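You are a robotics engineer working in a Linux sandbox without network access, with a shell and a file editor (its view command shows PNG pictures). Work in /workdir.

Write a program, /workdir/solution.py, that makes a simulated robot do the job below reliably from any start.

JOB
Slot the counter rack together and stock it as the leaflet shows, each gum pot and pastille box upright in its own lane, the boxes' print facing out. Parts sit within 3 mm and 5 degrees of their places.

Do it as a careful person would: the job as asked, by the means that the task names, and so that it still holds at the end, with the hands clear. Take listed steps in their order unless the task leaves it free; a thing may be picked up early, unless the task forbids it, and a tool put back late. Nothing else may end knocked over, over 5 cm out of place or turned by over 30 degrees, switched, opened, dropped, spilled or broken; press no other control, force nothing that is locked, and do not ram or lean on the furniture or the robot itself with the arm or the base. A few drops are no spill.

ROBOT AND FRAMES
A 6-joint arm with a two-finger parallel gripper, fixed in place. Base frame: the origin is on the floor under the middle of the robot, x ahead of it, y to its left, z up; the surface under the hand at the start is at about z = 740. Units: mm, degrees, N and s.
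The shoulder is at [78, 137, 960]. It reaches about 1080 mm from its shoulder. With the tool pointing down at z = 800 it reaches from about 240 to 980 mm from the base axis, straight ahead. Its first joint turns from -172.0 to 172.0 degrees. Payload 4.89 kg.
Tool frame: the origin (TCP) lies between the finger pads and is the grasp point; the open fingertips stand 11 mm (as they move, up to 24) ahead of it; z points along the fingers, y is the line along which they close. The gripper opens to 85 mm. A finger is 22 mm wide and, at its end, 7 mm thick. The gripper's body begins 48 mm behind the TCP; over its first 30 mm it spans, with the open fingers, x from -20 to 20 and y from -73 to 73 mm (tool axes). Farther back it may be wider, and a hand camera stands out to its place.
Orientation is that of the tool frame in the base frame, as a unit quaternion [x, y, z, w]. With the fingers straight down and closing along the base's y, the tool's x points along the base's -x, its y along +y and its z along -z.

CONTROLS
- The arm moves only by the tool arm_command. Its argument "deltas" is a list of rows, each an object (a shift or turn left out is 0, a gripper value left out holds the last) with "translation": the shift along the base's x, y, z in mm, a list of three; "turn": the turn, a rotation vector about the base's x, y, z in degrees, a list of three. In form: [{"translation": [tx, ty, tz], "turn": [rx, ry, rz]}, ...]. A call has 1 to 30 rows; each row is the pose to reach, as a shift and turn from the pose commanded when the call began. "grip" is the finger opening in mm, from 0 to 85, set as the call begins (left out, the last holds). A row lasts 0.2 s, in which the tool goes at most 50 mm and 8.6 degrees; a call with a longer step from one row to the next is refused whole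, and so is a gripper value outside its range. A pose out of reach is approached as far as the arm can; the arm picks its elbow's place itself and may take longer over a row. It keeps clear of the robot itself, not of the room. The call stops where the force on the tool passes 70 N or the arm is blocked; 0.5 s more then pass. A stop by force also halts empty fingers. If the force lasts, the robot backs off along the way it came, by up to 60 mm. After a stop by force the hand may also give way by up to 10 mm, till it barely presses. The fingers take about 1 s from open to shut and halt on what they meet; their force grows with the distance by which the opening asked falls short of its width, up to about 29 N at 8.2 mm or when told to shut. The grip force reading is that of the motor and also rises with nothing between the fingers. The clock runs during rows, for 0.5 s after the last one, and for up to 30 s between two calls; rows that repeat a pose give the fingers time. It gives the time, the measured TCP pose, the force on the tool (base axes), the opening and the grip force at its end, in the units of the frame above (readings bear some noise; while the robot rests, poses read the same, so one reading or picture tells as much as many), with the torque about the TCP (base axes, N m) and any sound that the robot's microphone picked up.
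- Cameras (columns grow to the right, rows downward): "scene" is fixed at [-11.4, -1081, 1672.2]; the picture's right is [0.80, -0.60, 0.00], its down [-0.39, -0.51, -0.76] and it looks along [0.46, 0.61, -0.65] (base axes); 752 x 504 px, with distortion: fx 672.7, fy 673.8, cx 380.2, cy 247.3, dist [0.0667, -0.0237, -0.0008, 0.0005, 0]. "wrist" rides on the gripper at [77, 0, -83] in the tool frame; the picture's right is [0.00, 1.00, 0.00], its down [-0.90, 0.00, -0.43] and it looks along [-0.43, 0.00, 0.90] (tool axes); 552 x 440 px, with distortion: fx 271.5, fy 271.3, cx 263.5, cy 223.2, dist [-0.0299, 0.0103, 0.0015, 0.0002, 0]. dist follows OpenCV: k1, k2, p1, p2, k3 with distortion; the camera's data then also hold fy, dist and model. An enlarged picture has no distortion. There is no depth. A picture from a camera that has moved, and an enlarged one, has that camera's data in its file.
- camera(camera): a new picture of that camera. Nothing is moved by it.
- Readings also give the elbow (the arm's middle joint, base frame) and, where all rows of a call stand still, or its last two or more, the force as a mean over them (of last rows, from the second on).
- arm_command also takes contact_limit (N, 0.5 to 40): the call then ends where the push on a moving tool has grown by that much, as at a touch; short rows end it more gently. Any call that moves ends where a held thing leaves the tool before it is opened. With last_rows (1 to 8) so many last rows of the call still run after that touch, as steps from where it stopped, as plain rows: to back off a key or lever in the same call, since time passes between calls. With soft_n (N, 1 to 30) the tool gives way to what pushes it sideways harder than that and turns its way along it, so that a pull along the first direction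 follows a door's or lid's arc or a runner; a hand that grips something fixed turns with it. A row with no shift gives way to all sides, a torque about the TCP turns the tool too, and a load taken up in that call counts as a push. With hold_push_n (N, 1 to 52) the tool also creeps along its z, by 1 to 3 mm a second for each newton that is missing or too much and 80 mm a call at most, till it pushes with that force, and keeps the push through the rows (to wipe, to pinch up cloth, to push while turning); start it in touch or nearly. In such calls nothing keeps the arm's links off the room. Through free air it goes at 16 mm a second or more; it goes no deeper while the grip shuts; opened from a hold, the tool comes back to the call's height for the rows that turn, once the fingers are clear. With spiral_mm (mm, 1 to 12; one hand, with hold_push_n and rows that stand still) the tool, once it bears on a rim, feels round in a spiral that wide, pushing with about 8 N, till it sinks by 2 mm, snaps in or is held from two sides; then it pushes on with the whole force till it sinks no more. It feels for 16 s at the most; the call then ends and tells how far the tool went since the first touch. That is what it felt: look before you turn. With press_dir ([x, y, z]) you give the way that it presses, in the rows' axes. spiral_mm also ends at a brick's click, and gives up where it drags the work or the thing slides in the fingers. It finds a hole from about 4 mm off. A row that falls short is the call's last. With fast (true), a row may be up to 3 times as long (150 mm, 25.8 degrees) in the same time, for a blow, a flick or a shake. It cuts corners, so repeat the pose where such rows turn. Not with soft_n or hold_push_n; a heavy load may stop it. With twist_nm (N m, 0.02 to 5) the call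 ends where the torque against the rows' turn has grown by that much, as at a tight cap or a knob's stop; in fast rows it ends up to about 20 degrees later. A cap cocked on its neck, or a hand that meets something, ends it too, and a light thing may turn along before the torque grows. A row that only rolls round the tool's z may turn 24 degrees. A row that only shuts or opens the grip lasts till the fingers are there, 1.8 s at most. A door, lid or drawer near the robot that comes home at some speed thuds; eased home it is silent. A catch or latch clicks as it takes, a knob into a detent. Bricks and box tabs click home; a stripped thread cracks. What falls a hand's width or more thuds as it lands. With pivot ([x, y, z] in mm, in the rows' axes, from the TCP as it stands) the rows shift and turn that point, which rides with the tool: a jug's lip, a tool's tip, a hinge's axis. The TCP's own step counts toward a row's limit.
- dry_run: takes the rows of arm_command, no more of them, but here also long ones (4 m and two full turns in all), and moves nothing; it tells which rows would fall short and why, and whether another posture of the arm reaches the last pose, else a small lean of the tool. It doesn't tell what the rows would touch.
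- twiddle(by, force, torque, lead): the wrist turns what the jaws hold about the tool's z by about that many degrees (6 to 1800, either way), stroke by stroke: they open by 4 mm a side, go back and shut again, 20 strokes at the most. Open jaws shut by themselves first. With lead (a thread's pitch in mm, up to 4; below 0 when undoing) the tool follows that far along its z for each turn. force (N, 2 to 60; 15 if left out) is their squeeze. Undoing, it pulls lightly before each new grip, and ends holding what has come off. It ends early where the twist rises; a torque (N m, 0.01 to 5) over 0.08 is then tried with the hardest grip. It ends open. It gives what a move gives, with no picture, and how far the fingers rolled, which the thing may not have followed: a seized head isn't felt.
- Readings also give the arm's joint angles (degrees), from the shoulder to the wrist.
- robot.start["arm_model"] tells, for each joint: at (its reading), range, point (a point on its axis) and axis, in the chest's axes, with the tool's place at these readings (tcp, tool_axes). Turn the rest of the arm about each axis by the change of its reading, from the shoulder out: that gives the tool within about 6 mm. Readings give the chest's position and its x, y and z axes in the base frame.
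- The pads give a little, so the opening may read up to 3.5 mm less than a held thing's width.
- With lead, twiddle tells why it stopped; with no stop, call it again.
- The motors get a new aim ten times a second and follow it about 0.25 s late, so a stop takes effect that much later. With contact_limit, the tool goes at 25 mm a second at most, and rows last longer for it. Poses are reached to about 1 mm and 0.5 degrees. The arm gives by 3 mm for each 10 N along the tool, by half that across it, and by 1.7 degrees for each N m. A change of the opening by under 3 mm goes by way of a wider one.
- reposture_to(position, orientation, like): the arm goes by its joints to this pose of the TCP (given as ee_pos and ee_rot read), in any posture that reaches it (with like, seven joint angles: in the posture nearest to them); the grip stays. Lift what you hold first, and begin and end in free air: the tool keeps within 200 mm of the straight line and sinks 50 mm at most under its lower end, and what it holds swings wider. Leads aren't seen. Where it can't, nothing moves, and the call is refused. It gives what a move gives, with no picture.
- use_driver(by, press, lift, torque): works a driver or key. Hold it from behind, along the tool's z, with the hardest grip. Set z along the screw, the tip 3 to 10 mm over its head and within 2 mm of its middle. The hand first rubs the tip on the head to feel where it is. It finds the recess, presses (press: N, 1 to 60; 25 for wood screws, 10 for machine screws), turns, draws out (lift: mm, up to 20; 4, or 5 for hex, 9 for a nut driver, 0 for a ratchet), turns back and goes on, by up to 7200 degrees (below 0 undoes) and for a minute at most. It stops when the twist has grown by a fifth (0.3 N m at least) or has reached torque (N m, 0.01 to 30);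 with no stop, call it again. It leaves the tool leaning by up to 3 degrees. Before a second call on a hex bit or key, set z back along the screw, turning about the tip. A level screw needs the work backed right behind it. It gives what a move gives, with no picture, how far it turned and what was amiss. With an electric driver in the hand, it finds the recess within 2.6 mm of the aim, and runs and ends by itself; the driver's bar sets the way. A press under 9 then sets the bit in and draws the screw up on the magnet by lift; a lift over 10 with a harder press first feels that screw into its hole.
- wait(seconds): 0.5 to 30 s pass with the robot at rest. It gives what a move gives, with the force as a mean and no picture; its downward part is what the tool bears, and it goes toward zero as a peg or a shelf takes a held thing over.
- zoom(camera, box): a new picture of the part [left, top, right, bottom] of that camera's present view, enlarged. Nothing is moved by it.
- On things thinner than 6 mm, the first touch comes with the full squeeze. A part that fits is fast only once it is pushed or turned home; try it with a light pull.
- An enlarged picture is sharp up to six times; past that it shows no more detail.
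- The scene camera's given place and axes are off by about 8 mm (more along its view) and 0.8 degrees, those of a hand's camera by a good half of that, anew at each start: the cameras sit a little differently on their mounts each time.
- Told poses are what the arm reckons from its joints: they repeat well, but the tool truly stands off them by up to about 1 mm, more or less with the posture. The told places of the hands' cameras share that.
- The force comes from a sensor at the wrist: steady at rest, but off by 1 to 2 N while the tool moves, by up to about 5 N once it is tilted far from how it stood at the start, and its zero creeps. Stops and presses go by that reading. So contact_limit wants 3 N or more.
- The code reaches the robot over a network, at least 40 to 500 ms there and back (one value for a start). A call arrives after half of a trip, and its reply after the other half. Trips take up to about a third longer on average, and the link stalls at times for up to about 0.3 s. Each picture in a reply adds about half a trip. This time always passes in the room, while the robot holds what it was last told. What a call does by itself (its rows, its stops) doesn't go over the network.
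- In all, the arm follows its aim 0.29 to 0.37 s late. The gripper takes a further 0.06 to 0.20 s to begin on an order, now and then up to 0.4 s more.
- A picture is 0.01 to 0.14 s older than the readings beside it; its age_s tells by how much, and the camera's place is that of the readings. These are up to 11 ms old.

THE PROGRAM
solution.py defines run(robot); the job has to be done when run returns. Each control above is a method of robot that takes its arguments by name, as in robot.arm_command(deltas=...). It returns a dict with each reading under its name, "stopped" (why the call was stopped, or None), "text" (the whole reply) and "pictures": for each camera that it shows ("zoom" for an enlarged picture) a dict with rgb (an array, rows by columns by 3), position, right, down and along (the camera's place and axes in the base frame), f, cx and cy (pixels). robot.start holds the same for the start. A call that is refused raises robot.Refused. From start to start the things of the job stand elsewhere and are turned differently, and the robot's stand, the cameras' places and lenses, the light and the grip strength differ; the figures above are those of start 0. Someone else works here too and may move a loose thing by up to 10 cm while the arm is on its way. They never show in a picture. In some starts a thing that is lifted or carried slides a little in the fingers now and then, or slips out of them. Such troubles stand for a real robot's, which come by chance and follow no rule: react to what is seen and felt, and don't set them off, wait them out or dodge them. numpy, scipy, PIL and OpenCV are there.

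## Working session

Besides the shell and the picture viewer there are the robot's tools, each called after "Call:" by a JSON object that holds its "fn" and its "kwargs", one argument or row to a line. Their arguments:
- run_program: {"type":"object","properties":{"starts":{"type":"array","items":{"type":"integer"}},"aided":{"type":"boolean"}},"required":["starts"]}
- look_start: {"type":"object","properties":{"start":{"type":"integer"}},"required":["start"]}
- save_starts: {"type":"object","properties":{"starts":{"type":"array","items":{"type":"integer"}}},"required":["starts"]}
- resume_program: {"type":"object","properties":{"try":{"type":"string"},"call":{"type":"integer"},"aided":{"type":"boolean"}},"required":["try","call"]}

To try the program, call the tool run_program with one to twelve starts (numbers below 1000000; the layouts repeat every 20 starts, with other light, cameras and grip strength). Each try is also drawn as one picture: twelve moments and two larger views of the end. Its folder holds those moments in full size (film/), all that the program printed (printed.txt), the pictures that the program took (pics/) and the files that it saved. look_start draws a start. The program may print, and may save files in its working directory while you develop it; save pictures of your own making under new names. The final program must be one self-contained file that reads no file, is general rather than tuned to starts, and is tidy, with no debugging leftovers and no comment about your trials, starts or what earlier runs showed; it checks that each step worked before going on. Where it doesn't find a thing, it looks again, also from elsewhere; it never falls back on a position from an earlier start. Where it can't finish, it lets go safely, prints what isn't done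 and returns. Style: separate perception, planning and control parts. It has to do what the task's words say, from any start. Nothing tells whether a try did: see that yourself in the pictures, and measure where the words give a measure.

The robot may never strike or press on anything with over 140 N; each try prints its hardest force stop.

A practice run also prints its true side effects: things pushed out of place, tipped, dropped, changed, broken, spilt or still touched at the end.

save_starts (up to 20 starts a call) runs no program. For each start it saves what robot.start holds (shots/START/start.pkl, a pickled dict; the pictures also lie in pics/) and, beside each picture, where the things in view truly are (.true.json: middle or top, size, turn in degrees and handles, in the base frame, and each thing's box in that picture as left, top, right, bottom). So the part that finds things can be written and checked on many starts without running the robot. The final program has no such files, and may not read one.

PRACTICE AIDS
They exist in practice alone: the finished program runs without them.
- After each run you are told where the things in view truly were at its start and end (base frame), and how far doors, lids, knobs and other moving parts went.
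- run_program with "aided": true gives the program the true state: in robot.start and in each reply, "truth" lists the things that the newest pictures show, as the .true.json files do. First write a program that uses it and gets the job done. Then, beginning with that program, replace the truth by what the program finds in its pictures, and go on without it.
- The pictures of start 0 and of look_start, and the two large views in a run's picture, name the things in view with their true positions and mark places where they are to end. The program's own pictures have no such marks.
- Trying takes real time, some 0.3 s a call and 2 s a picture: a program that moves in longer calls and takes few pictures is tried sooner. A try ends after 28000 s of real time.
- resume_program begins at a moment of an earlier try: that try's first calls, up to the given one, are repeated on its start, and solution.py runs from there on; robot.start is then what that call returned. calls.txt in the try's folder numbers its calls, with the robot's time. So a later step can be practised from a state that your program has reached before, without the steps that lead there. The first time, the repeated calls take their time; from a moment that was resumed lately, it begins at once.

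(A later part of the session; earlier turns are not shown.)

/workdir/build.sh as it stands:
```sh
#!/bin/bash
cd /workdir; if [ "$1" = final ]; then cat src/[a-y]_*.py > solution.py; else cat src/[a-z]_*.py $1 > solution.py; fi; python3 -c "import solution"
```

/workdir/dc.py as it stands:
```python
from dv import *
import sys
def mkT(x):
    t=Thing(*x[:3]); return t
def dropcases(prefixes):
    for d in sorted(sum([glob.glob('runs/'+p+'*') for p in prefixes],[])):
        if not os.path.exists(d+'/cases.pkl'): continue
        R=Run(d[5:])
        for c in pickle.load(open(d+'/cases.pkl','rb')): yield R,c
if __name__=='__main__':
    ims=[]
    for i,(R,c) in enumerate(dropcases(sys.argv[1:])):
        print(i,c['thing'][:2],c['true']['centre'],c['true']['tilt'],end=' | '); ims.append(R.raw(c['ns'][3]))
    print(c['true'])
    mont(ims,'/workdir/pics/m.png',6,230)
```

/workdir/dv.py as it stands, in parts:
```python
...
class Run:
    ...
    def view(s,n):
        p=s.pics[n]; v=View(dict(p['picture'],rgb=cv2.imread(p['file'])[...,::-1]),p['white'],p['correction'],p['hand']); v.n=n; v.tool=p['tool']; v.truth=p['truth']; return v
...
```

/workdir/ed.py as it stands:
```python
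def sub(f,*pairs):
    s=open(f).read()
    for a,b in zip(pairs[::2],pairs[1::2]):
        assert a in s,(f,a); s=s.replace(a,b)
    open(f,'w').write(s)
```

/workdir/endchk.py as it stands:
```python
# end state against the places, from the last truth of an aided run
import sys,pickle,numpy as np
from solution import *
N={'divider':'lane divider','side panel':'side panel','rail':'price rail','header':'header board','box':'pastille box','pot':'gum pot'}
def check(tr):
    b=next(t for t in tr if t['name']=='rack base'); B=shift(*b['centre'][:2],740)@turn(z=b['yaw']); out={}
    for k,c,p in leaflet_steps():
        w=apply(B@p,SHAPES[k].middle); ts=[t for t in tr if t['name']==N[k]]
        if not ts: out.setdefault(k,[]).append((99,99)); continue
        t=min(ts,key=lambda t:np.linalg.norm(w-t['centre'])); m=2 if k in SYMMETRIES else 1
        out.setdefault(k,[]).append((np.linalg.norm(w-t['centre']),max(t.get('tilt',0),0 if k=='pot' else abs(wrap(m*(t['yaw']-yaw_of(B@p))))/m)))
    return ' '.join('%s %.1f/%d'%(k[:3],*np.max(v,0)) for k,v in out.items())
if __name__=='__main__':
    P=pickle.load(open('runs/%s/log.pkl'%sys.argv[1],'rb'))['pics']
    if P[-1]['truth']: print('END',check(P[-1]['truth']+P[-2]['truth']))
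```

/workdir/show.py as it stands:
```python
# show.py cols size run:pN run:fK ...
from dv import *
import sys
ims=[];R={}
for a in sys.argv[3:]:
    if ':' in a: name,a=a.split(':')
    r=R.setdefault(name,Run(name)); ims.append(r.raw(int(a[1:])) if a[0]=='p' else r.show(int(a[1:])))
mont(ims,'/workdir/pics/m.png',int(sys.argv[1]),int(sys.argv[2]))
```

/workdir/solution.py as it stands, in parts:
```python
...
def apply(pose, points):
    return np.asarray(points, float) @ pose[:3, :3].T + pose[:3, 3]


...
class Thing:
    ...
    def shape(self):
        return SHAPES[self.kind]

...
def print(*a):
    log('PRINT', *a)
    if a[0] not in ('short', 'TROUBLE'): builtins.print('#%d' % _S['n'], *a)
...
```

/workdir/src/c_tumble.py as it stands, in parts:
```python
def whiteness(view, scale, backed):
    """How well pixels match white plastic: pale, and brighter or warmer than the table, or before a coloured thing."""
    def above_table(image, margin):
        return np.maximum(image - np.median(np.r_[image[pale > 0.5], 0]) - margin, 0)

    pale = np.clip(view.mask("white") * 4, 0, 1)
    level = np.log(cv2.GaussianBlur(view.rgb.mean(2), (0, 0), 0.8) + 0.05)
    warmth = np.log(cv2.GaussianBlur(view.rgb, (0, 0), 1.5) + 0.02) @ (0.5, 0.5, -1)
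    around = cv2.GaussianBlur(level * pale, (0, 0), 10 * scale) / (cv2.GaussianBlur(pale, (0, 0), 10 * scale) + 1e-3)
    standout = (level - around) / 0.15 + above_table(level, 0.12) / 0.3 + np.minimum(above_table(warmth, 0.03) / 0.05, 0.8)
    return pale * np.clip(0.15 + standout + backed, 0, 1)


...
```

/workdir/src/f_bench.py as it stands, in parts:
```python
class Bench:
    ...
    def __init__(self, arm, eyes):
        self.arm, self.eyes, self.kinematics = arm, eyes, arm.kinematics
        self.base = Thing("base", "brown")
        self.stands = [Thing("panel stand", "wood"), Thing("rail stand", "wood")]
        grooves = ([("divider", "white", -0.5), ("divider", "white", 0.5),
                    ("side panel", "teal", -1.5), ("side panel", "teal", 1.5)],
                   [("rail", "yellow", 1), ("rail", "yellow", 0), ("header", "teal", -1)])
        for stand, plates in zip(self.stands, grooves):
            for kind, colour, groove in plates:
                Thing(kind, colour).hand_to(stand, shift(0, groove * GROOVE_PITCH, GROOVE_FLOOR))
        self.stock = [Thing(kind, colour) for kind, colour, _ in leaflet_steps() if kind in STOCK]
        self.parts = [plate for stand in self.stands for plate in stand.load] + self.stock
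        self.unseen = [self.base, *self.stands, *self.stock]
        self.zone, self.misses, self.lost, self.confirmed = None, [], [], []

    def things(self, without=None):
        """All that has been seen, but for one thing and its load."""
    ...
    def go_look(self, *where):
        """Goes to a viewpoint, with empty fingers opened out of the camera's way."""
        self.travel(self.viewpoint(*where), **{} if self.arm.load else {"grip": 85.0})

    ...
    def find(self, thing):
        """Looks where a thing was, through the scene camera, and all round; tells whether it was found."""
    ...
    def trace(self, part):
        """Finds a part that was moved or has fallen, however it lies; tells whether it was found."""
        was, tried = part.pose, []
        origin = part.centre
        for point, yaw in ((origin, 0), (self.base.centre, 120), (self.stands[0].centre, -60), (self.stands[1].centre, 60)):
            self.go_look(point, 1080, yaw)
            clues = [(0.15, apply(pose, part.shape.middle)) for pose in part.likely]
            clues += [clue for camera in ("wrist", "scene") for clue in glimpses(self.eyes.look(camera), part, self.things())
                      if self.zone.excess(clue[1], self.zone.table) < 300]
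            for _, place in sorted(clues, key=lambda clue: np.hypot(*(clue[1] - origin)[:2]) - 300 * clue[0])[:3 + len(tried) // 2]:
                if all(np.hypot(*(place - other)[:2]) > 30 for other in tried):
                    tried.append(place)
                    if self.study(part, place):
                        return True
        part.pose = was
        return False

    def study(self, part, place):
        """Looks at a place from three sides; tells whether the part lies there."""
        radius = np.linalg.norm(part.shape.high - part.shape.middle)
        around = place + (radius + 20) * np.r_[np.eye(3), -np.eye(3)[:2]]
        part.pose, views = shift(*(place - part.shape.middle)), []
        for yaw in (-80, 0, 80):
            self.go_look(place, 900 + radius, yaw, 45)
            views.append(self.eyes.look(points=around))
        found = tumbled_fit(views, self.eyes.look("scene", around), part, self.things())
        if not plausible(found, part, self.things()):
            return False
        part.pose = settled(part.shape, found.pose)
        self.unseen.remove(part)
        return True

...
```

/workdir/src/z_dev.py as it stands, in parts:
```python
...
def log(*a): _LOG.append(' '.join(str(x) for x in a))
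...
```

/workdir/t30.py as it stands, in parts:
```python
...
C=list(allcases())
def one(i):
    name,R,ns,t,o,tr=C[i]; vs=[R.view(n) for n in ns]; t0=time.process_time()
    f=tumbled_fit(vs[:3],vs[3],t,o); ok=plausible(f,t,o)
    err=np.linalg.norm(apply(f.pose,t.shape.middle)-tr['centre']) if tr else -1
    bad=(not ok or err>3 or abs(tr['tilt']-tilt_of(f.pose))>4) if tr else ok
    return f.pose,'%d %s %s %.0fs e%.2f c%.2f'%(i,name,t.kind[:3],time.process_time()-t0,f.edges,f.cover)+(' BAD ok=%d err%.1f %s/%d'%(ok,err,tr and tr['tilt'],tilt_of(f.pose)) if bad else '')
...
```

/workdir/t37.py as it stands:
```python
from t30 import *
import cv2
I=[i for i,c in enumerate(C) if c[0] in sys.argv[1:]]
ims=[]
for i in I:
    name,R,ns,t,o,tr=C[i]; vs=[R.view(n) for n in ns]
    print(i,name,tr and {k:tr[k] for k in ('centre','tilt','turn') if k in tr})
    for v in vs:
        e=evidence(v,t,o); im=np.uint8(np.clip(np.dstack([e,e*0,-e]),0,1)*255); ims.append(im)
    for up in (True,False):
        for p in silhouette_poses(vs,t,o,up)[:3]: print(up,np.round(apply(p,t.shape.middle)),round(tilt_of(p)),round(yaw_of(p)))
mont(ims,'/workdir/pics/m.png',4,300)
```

```bash
cd /workdir && export OMP_NUM_THREADS=1 OPENBLAS_NUM_THREADS=1; cat ed.py; python3 - <<'E'
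from ed import sub
sub('src/c_tumble.py', '''    return pale * np.clip(0.15 + standout + backed, 0, 1)
''', '''    grey = np.ptp(smooth, axis=2) < 0.25 * smooth.max(2)
    return np.maximum(pale * np.clip(0.15 + standout + backed, 0, 1), 0.42 * grey * (1 - pale))
''', '''    warmth = np.log(cv2.GaussianBlur(view.rgb, (0, 0), 1.5) + 0.02) @ (0.5, 0.5, -1)
''', '''    smooth = cv2.GaussianBlur(view.rgb, (0, 0), 1.5)
    warmth = np.log(smooth + 0.02) @ (0.5, 0.5, -1)
''')
E
./build.sh; python3 t37.py '039/114#37' '039/114#70'; python3 t30.py 303
```

```text
def sub(f,*pairs):
    s=open(f).read()
    for a,b in zip(pairs[::2],pairs[1::2]):
        assert a in s,(f,a); s=s.replace(a,b)
    open(f,'w').write(s)
303 039/114#37 {'centre': [489.0, -126.0, 770.0], 'tilt': 0}
True [ 488. -125.  773.] 0 24
False [538. -45. 781.] 40 89
False [534. -45. 780.] 113 -83
False [533. -45. 784.] 134 -92
306 039/114#70 {'centre': [489.0, -126.0, 770.0], 'tilt': 0}
True [ 488. -125.  771.] 0 25
False [ 414. -171.  774.] 31 -145
False [ 414. -163.  776.] 143 -146
False [ 414. -166.  788.] 41 -150
303 039/114#37 div 9s e0.87 c0.46
```

```bash
cd /workdir && export OMP_NUM_THREADS=1 OPENBLAS_NUM_THREADS=1; time python3 t30.py pos div > /tmp/posA.txt; tr '|' '\n' < /tmp/posA.txt | grep BAD
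```

```text
Still running in the background as job /tmp/bash_jobs.1000/382f600a8b19 (pid 12403).
```

```bash
cd /workdir && cat /tmp/bash_jobs.1000/382f600a8b19/stdout
```

```text
 141 038/103#174 div 15s e0.57 c0.47 BAD ok=0 err0.9 0/0 
 142 038/103#181 div 14s e0.63 c0.52 BAD ok=0 err0.8 0/0 
 149 038/103#254 div 14s e0.26 c0.54 BAD ok=0 err17.8 0/7 
 155 038/103#303 div 13s e0.58 c0.47 BAD ok=0 err0.9 0/0 
 161 038/103#351 div 14s e0.30 c0.39 BAD ok=0 err14.7 0/178 
 167 038/103#400 div 14s e0.36 c0.33 BAD ok=0 err9.9 0/14 
```

```bash
cd /workdir && export OMP_NUM_THREADS=1 OPENBLAS_NUM_THREADS=1; cat src_bak_039/[a-z]_*.py > solution.py; python3 t30.py 141 142 149 155 161 167; ./build.sh; python3 t37.py '038/103#174' '038/103#254'; python3 show.py 4 400 038_start103:p169 p171 p173 p174 p249 p251 p253 p254
```

```text
141 038/103#174 div 10s e0.57 c0.47 BAD ok=0 err0.9 0/0 | 142 038/103#181 div 10s e0.63 c0.52 BAD ok=0 err0.8 0/0 | 149 038/103#254 div 9s e0.26 c0.54 BAD ok=0 err17.8 0/7 | 155 038/103#303 div 9s e0.58 c0.47 BAD ok=0 err0.9 0/0 | 161 038/103#351 div 9s e0.30 c0.39 BAD ok=0 err14.7 0/178 | 167 038/103#400 div 9s e0.36 c0.33 BAD ok=0 err9.9 0/14
141 038/103#174 {'centre': [584.0, 103.0, 788.0], 'tilt': 0}
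True [585. 108. 771.] 0 8
False [587. 109. 772.] 160 19
False [582. 107. 772.] 166 21
False [584. 107. 773.] 160 14
149 038/103#254 {'centre': [584.0, 103.0, 788.0], 'tilt': 0}
True [585. 107. 770.] 0 8
False [582. 108. 776.] 162 21
False [582. 106. 773.] 163 20
False [586. 109. 772.] 158 19
```

View /workdir/pics/m.png

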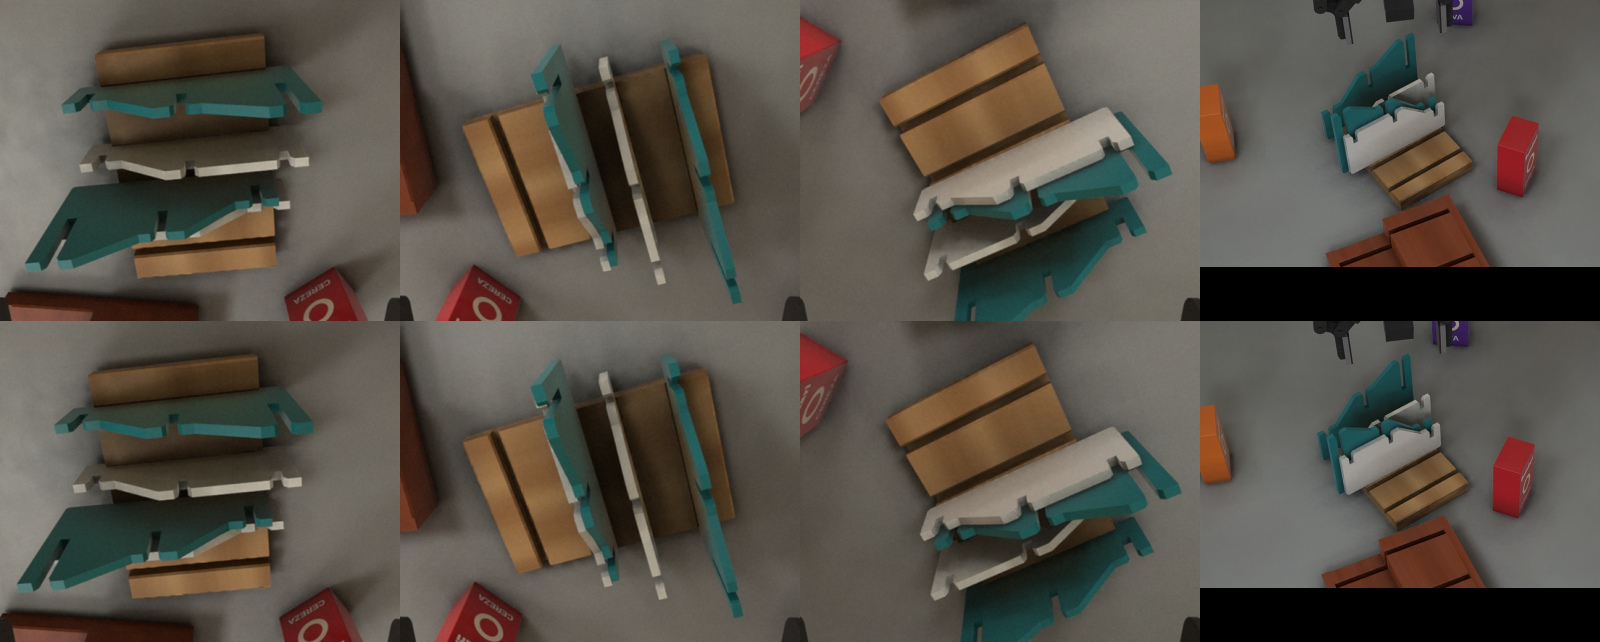

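```bash
cd /workdir && export OMP_NUM_THREADS=1 OPENBLAS_NUM_THREADS=1; (python3 t30.py neg div > /tmp/negA.txt 2>&1 &) ; sleep 45; cat src/g_job.py
```

```text
BEFORE_HAND = [(110, -70, 70), (110, 70, 70), (-30, 0, 0)]
SLOT_LEAD = 6.0


class Handler:
    """Takes things up and sets them down."""

    def __init__(self, bench):
        self.bench, self.arm, self.eyes = bench, bench.arm, bench.eyes
        self.way_back = None

    def carry_out(self, move):
        """Does a move. If that fails, the thing is put back, so the hand ends empty, and has to be looked at anew."""
        bench, thing = self.bench, move.thing
        if move.holder in bench.stands and move.holder is not thing.holder:
            bench.go_look(move.holder.centre)
            self.expect_no_change()
        thing.likely = [move.source, move.target]
        try:
            try:
                self.take(move)
                self.put(move)
            except Trouble as trouble:
                if self.arm.load and not isinstance(trouble, Dropped):
                    self.put_back()
                    bench.lose(move.holder or thing)
                    bench.lose(thing)
                raise
        except Dropped:
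            bench.lose(thing)
            raise

    def push(self, push):
        """Slides a fallen thing along the table; it has to be found again afterward."""
        arm, bench, thing = self.arm, self.bench, push.thing
        self.approach(push.tool, 1.0)
        if arm.feel(push.tool, 4):
            arm.press(shift(z=1.5) @ arm.aim)
        arm.feel(shift(*push.way) @ arm.aim, 4)
        thing.pose = shift(*(arm.pose - push.tool)[:2, 3]) @ thing.pose
        thing.likely = [thing.pose]
        bench.lose(thing)
        arm.move(shift(*-3 * unit(push.way)[:2], 60) @ arm.aim, step=20)

    def approach(self, tool, opening):
        self.bench.hover(tool, grip=opening)
        self.expect_no_change()

    def expect_no_change(self):
        if self.bench.refresh():
            raise Trouble("things were moved")

    def take(self, move):
        """Looks at the thing, grips it and lifts it free."""
        arm, bench, thing, grasp = self.arm, self.bench, move.thing, move.grasp
        thing.pose = move.source
        obstacles = bench.planner(thing).obstacles
        opening = next((w for w in (grasp.opening + 8, grasp.opening + 4)
                        if w < 85 and obstacles.clearance(thing.pose @ grasp.tool, w) > 3), grasp.opening)
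        self.approach(thing.pose @ grasp.tool, opening)
        if thing.kind in STOCK:
            arm.move(raised(thing.pose @ grasp.tool, 45))
            bench.refine(self.eyes.look(points=thing.corners), thing)
        elif thing.holder:
            view = self.eyes.look(points=thing.holder.corners)
            bench.refine(view, thing.holder)
            bench.refine(view, thing)
        self.way_back, tool = Move(thing, grasp, thing.pose, thing.holder, thing.local), thing.pose @ grasp.tool
        arm.move(raised(tool, 35))
        hindered = arm.feel(tool, 5) and gap_between(arm.pose, tool)[0] > 2
        empty = arm.weigh()
        if not hindered and grasp.held.least < arm.grip(grasp.held.closing) < grasp.width + 3:
            thing.hand_to(arm, nudge(as_six(inverse(arm.pose) @ tool) * (1, 0, 1, 0, 1, 0)) @ inverse(grasp.held.tool))
            arm.grasp = grasp.held
            if (not grasp.lined_up or self.tip_up(move)) and self.lift(thing, empty):
                return
        bench.misses.append(tool)
        bench.lose(thing)
        self.release(thing, opening)
        raise Missed(f"the {thing.name} could not be taken up")

    def tip_up(self, move):
        """Raises a plate that is held askew about its far edge, till it hangs; tells whether nothing hindered that."""
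        arm, held = self.arm, move.grasp.held.tool
        length = apply(inverse(held), move.thing.shape.vertices)[:, 2].max()
        hinge, skew = move.source @ held @ shift(z=length), as_six(inverse(held) @ move.grasp.tool)
        angle = np.degrees(np.arctan2(hinge[2, 1], -hinge[2, 2]))
        arc = [shift(z=10 * s) @ hinge @ turn(x=s * angle) @ shift(z=-length) @ nudge((1 - s) * skew)
               for s in np.linspace(0, 1, 25)]
        arc = [arm.kinematics.leaned(pose) for pose in arc]
        if arm.follow(arc[1:], contact_limit=12) and arm.opening < move.grasp.held.width + 3:
            return True
        arm.follow(arc[np.argmin([gap_between(pose, arm.pose)[0] for pose in arc])::-1], contact_limit=12)
        return False

    def lift(self, thing, empty):
        """Lifts the load a little; where more comes up with it, lowers it again. Tells whether it came free."""
        arm = self.arm
        lean = as_six(levelled(thing.pose) @ inverse(thing.pose))[3:]
        if thing.kind not in STOCK and abs(thing.pose[2, 1]) < 0.5 and 2 < np.linalg.norm(lean) < 10:
            # A plate that leans in its groove jams there.
            foot = shift(*thing.corners[thing.corners[:, 2].argmin()])
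            arm.feel(foot @ turn(*lean) @ inverse(foot) @ arm.aim, 8)
        down = arm.aim
        if arm.feel(raised(down, 14), 12) or arm.weigh() - empty > (4.1 if thing.kind == "header" else 2.9):
            arm.feel(down, 8)
            return False
        return True

    def release(self, thing, opening):
        """Lets go, and rises till the fingers are above the thing."""
        arm = self.arm
        arm.grip(opening)
        rise = max(45, thing.corners[:, 2].max() + 35 - arm.aim[2, 3])
        arm.move(arm.kinematics.leaned(raised(arm.aim, rise)), step=20)

    def look_close(self, thing, holder):
        """Sees where the holder stands, and how a plate sits between the fingers."""
        arm, bench = self.arm, self.bench
        if arm.grasp.edgewise:
            views = bench.both_views(holder, np.r_[thing.corners, holder.corners])
            spread = looseness(thing.shape) * (1.5, 1.5, 1.5, 1, 4, 4)
            found = fit(views, thing, thing.pose, spread, bench.things(thing), thing.pose @ shift(*thing.shape.middle))
        else:
            view = bench.holder_view(holder, apply(arm.pose, BEFORE_HAND))
            frame = shift(*apply(arm.pose, (0, 0, fingertip(arm.opening) - 9))) @ turn(z=yaw_of(arm.pose @ turn(z=90)) + 90)
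            found = fit([view], thing, thing.pose, (1, 0.4, 0.02, 0.05, 0.02, 0.2), (), frame)
        if found.good and thing.kind not in STOCK:
            thing.pose = found.pose

    def tool_for(self, pose):
        """The tool's pose that puts the load at a pose."""
        return pose @ inverse(self.arm.load[0].local)

    def put(self, move):
        arm, bench, thing = self.arm, self.bench, move.thing
        if move.grasp.at_end:
            self.lay_in(move)
        else:
            for attempt in range(3):
                bench.hover(self.tool_for(move.target))
                if not bench.refresh():
                    break
                if attempt == 2 or {move.holder, bench.base} & {*bench.unseen} or np.isinf(
                        bench.planner(thing).obstacles.cost(self.tool_for(move.target), move.grasp.held.opening)):
                    raise Trouble("things were moved")
            self.insert(move)
        thing.hand_to(move.holder)
        thing.local = move.place
        self.release(thing, move.grasp.held.opening)
        if max(tilt_of(move.source), tilt_of(move.target)) > 15:
            bench.lose(thing)

    def insert(self, move):
        """Lowers the load into its place by feel, since it may have slid or tipped in the fingers."""
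        arm, thing = self.arm, move.thing
        slotted = move.in_rack and thing.kind in UPRIGHTS
        lead = shift(-SLOT_LEAD * slotted)
        for patience in (3, 10, 10, 3) if move.slots_in else (10,):
            if arm.feel(self.tool_for(shift(z=move.rise + 8) @ move.target @ lead), 6):
                raise Trouble(f"the {thing.name} met something on its way")
            if move.holder:
                self.look_close(thing, move.holder)
            free = arm.press(self.tool_for(shift(z=move.rise) @ move.target @ lead))
            if self.slot_in(move, free) if slotted else self.sink(move, move.target, free, patience) is not None:
                if move.slots_in and move.in_rack:
                    self.press_home()
                return
            if move.slots_in:
                self.gauge(move)
        raise Trouble(f"the {thing.name} did not go in")

    def slot_in(self, move, free):
        """Enters an upright ahead of its place and slides it to the slot's back end, where all the notches line up."""
        entered = self.sink(move, shift(z=24) @ move.target @ shift(-SLOT_LEAD), free, 8, beyond=0)
        if entered is None:
            return False
        back = entered @ shift(SLOT_LEAD + 2)
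        push = (self.arm.press(self.tool_for(back)) - free) @ back[:3, :3]
        held_back = (inverse(back) @ move.thing.pose)[0, 3]
        return self.sink(move, shift(z=-24) @ back @ shift(held_back + 1, push[1] / 4), free, 2) is not None

    def sink(self, move, target, free, patience, beyond=9):
        """Lowers the load to a pose; gives the pose as shifted, or None if the load sticks too often on the way.

        It gives way to the chamfers that it meets, and feels about for the opening where it meets a rim.
        Free is the force on the tool with nothing touched.
        """
        arm, thing = self.arm, move.thing
        sidesteps, stride = iter([0, 1, -2, 0, 3, -4, 5, -6]), 1.8 if move.slots_in else 3.6
        for attempt in range(11):
            touched = arm.feel(self.tool_for(shift(z=-beyond) @ target), 4, step=1.8)
            touch = arm.aim
            height = (touch - self.tool_for(target))[2, 3]
            if not touched or height < (4 if move.slots_in else 18):
                return target
            depth = min(3 + 2 * attempt, 7) if move.slots_in else 3
            sideways = (arm.press(shift(z=-depth) @ touch) - free) * (1, 1, 0)
            sunk, push = (touch - arm.pose)[2, 3], np.linalg.norm(sideways)
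            patience -= height < 22 and sunk < 2
            if not patience:
                break
            if push > 1.3 or sunk > 2:
                give = unit(sideways) * np.clip(push / 4.5, 0.7, 1.1) * stride * (push > 1.3)
                lift = -sunk if move.slots_in else 2
            else:
                axes = move.holder.pose if move.in_rack and not move.slots_in else target
                interlocking = move.in_rack and thing.kind in CROSSPIECES and height < 19
                give, lift = next(sidesteps, 0) * stride * axes[:3, 0 if interlocking else 1], 3
            target = shift(*give) @ target
            arm.press(shift(*give) @ shift(z=lift) @ touch)
            if lift > 2 and not give.any() and move.holder:
                self.look_close(thing, move.holder)
        return None

    def gauge(self, move):
        """Presses a plate onto the ledge beside its place: that squares it, and tells how far it has slid down."""
        arm, thing = self.arm, move.thing
        ledge = move.ledge @ shift(0, (inverse(move.target) @ thing.pose)[1, 3])
        level = self.tool_for(move.target)[2, 3] + move.rise
        arm.move(at_level(arm.aim, level), at_level(self.tool_for(ledge), level), step=8)
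        if arm.feel(self.tool_for(shift(z=-5) @ ledge), 4, step=1.8):
            self.press_home(13 if thing.kind in UPRIGHTS else 7)
            slide = (thing.pose - ledge)[2, 3]
            thing.pose = shift(z=-slide * (-8 < slide < 19)) @ thing.pose
        arm.move(shift(z=15) @ arm.aim, step=8)

    def press_home(self, depth=7):
        """Presses the load down till it sinks no more, and eases off."""
        arm = self.arm
        for _ in range(3):
            level = arm.pose[2, 3]
            arm.press(at_level(arm.aim, level - depth))
            if level - arm.pose[2, 3] < 2:
                break
        arm.press(at_level(arm.aim, arm.pose[2, 3]))

    def lay_in(self, move):
        """Lays a rail held by its end into a groove close by: the near end first, which then guides the rest."""
        half = move.holder.shape.high[0]
        level, sloping = (self.tool_for(move.target @ shift(-half) @ turn(y=-slope) @ shift(half)) for slope in (0, 3))
        self.arm.move(shift(z=15) @ sloping, step=15)
        self.arm.feel(shift(z=4) @ sloping, 4)
        self.arm.feel(shift(z=0.5) @ level, 4)

    def put_back(self):
        """Returns the load to where it was taken or, failing that, sets it down."""
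        move = self.way_back
        try:
            if not move.grasp.lined_up:
                self.put(move)
        except Trouble as trouble:
            if isinstance(trouble, Dropped):
                raise
        if self.arm.load:
            self.set_down(move.thing)

    def set_down(self, thing):
        """Lowers the load till it rests, on an empty part of the table if the arm gets there, and lets go."""
        arm, bench = self.arm, self.bench
        with suppress(Trouble):
            for _, spot in islice(bench.planner(thing).table_places([turn()]), 1):
                bench.hover(shift(*(spot[:3, 3] - thing.centre)) @ arm.aim)
        arm.feel(shift(z=TABLE_Z - 3 - thing.corners[:, 2].min()) @ arm.aim, 4)
        thing.likely = [thing.pose]
        bench.lose(thing)
        self.release(thing, arm.grasp.opening)


# ================================================================ job

def install(bench, handler, part, place):
    """Brings one part to its place in the rack and sees that it sits there."""
    problem, insertions, misses = f"the {part.name} does not sit in its place", 0, 0
    for _ in range(24):
        try:
            bench.find_lost()
            missing = [t for t in (bench.base, part.holder or part) if t in bench.unseen and not bench.find(t)]
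            if missing:
                problem = f"the {missing[0].name} was not found"
                break
            if bench.seated(part, place):
                part.hand_to(bench.base)
                return
            move = next(bench.planner(part).moves(place, stuck=misses == 3), None) if insertions < 4 else None
            misses %= 3
            if not move:
                problem = f"there is no way to bring the {part.name} to its place"
                break
            if isinstance(move, Push):
                handler.push(move)
                continue
            handler.carry_out(move)
            if move.in_rack:
                insertions += 1
                bench.inspect([part])
        except Trouble as trouble:
            problem, misses = str(trouble), misses + isinstance(trouble, Missed)
    raise Trouble(problem)


def run(robot):
    arm = Arm(robot)
    bench = Bench(arm, Eyes(robot, arm))
    handler = Handler(bench)
    places = {part: place for part, (_, _, place) in zip(bench.parts, leaflet_steps())}
    try:
        bench.survey()
        for part in bench.parts:
            with suppress(Trouble) if part.kind in STOCK else nullcontext():
                install(bench, handler, part, places[part])
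        bench.inspect([part for part in bench.parts if bench.seated(part, places[part])])
        for part in bench.stock:
            install(bench, handler, part, places[part])
    except Trouble as trouble:
        print(f"Stopped: {trouble}.")
        with suppress(Trouble):
            bench.hover(arm.aim)
    left = [part.name for part in bench.parts if not bench.seated(part, places[part])]
    print("Not done: " + ", ".join(left) if left else "The rack is built and stocked.")
```

```bash
cd /workdir && python3 - <<'E'
from ed import sub
sub('src/f_bench.py',
'''        self.zone, self.misses, self.lost, self.confirmed = None, [], [], []
''','''        self.zone, self.misses, self.lost, self.confirmed = None, [], [], []
        self.vain_searches = 0
''',
'''        part.pose = was
        return False

    def study(self, part, place):
        """Looks at a place from three sides; tells whether the part lies there."""
''','''        part.pose = was
        self.vain_searches += 1
        return False

    def study(self, part, place):
        """Looks at a place from three sides, new ones after a vain search; tells whether the part lies there."""
''',
'''            self.go_look(place, 900 + radius, yaw, 45)
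''','''            self.go_look(place, 900 + radius, yaw + (0, 35, -35)[self.vain_searches % 3], 45)
''')
sub('src/g_job.py',
'''            missing = [t for t in (bench.base, part.holder or part) if t in bench.unseen and not bench.find(t)]
''','''            missing = [t for t in (bench.base, part.holder or part)
                       if t in bench.unseen and not any(bench.find(t) for _ in range(2))]
''')
E
sleep 500; tr '|' '\n' < /tmp/negA.txt | grep BAD; wc /tmp/negA.txt
```

```text
 88 037/103#523 div 11s e0.69 c0.83 BAD ok=1 err-1.0 None/2 
 97 037/103#610 div 10s e0.77 c1.00 BAD ok=1 err-1.0 None/101 
 207 038/112#153 div 14s e0.70 c0.48 BAD ok=1 err-1.0 None/93 
 209 038/112#186 div 13s e0.89 c0.58 BAD ok=1 err-1.0 None/89 
 240 038/114#268 div 13s e0.92 c0.93 BAD ok=1 err-1.0 None/90 
 304 039/114#44 div 12s e0.91 c0.45 BAD ok=1 err-1.0 None/0 
 307 039/114#77 div 13s e0.91 c0.45 BAD ok=1 err-1.0 None/0 
   1  727 3857 /tmp/negA.txt
```

```bash
cd /workdir && export OMP_NUM_THREADS=1 OPENBLAS_NUM_THREADS=1; cat src_bak_039/[a-z]_*.py > solution.py; python3 t30.py 88 97 207 209 240; ./build.sh; cat > t39.py <<'E'
from t30 import *
for i in map(int,sys.argv[1:]):
    name,R,ns,t,o,tr=C[i]; p,s=one(i); c=apply(p,t.shape.middle)
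    print(s,np.round(c),sorted({(round(np.linalg.norm(c-x['centre'])),x['tilt']) for n in ns for x in R.pics[n]['truth'] or () if x['name']==N[t.kind]}))
E
python3 t39.py 88 97 207 209 240 304
```

```text
88 037/103#523 div 12s e0.69 c0.83 BAD ok=1 err-1.0 None/2 | 97 037/103#610 div 12s e0.77 c1.00 BAD ok=1 err-1.0 None/101 | 207 038/112#153 div 15s e0.70 c0.48 BAD ok=1 err-1.0 None/93 | 209 038/112#186 div 14s e0.89 c0.58 BAD ok=1 err-1.0 None/89 | 240 038/114#268 div 13s e0.92 c0.93 BAD ok=1 err-1.0 None/90
88 037/103#523 div 13s e0.69 c0.83 BAD ok=1 err-1.0 None/2 [ 604. -360.  772.] [(383, 46), (511, 0)]
97 037/103#610 div 12s e0.77 c1.00 BAD ok=1 err-1.0 None/101 [ 594. -361.  892.] [(404, 46), (524, 0)]
207 038/112#153 div 16s e0.70 c0.48 BAD ok=1 err-1.0 None/93 [542.   5. 814.] [(4, 90), (216, 0)]
209 038/112#186 div 15s e0.89 c0.58 BAD ok=1 err-1.0 None/89 [557.  37. 815.] [(2, 90), (247, 0)]
240 038/114#268 div 13s e0.92 c0.93 BAD ok=1 err-1.0 None/90 [478. -56. 813.] [(0, 90), (211, 0)]
304 039/114#44 div 14s e0.91 c0.45 BAD ok=1 err-1.0 None/0 [ 489. -126.  770.] [(1, 0), (112, 0)]
```

```bash
cd /workdir && ./build.sh; grep -c "test drop" solution.py
```

```text
0
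```

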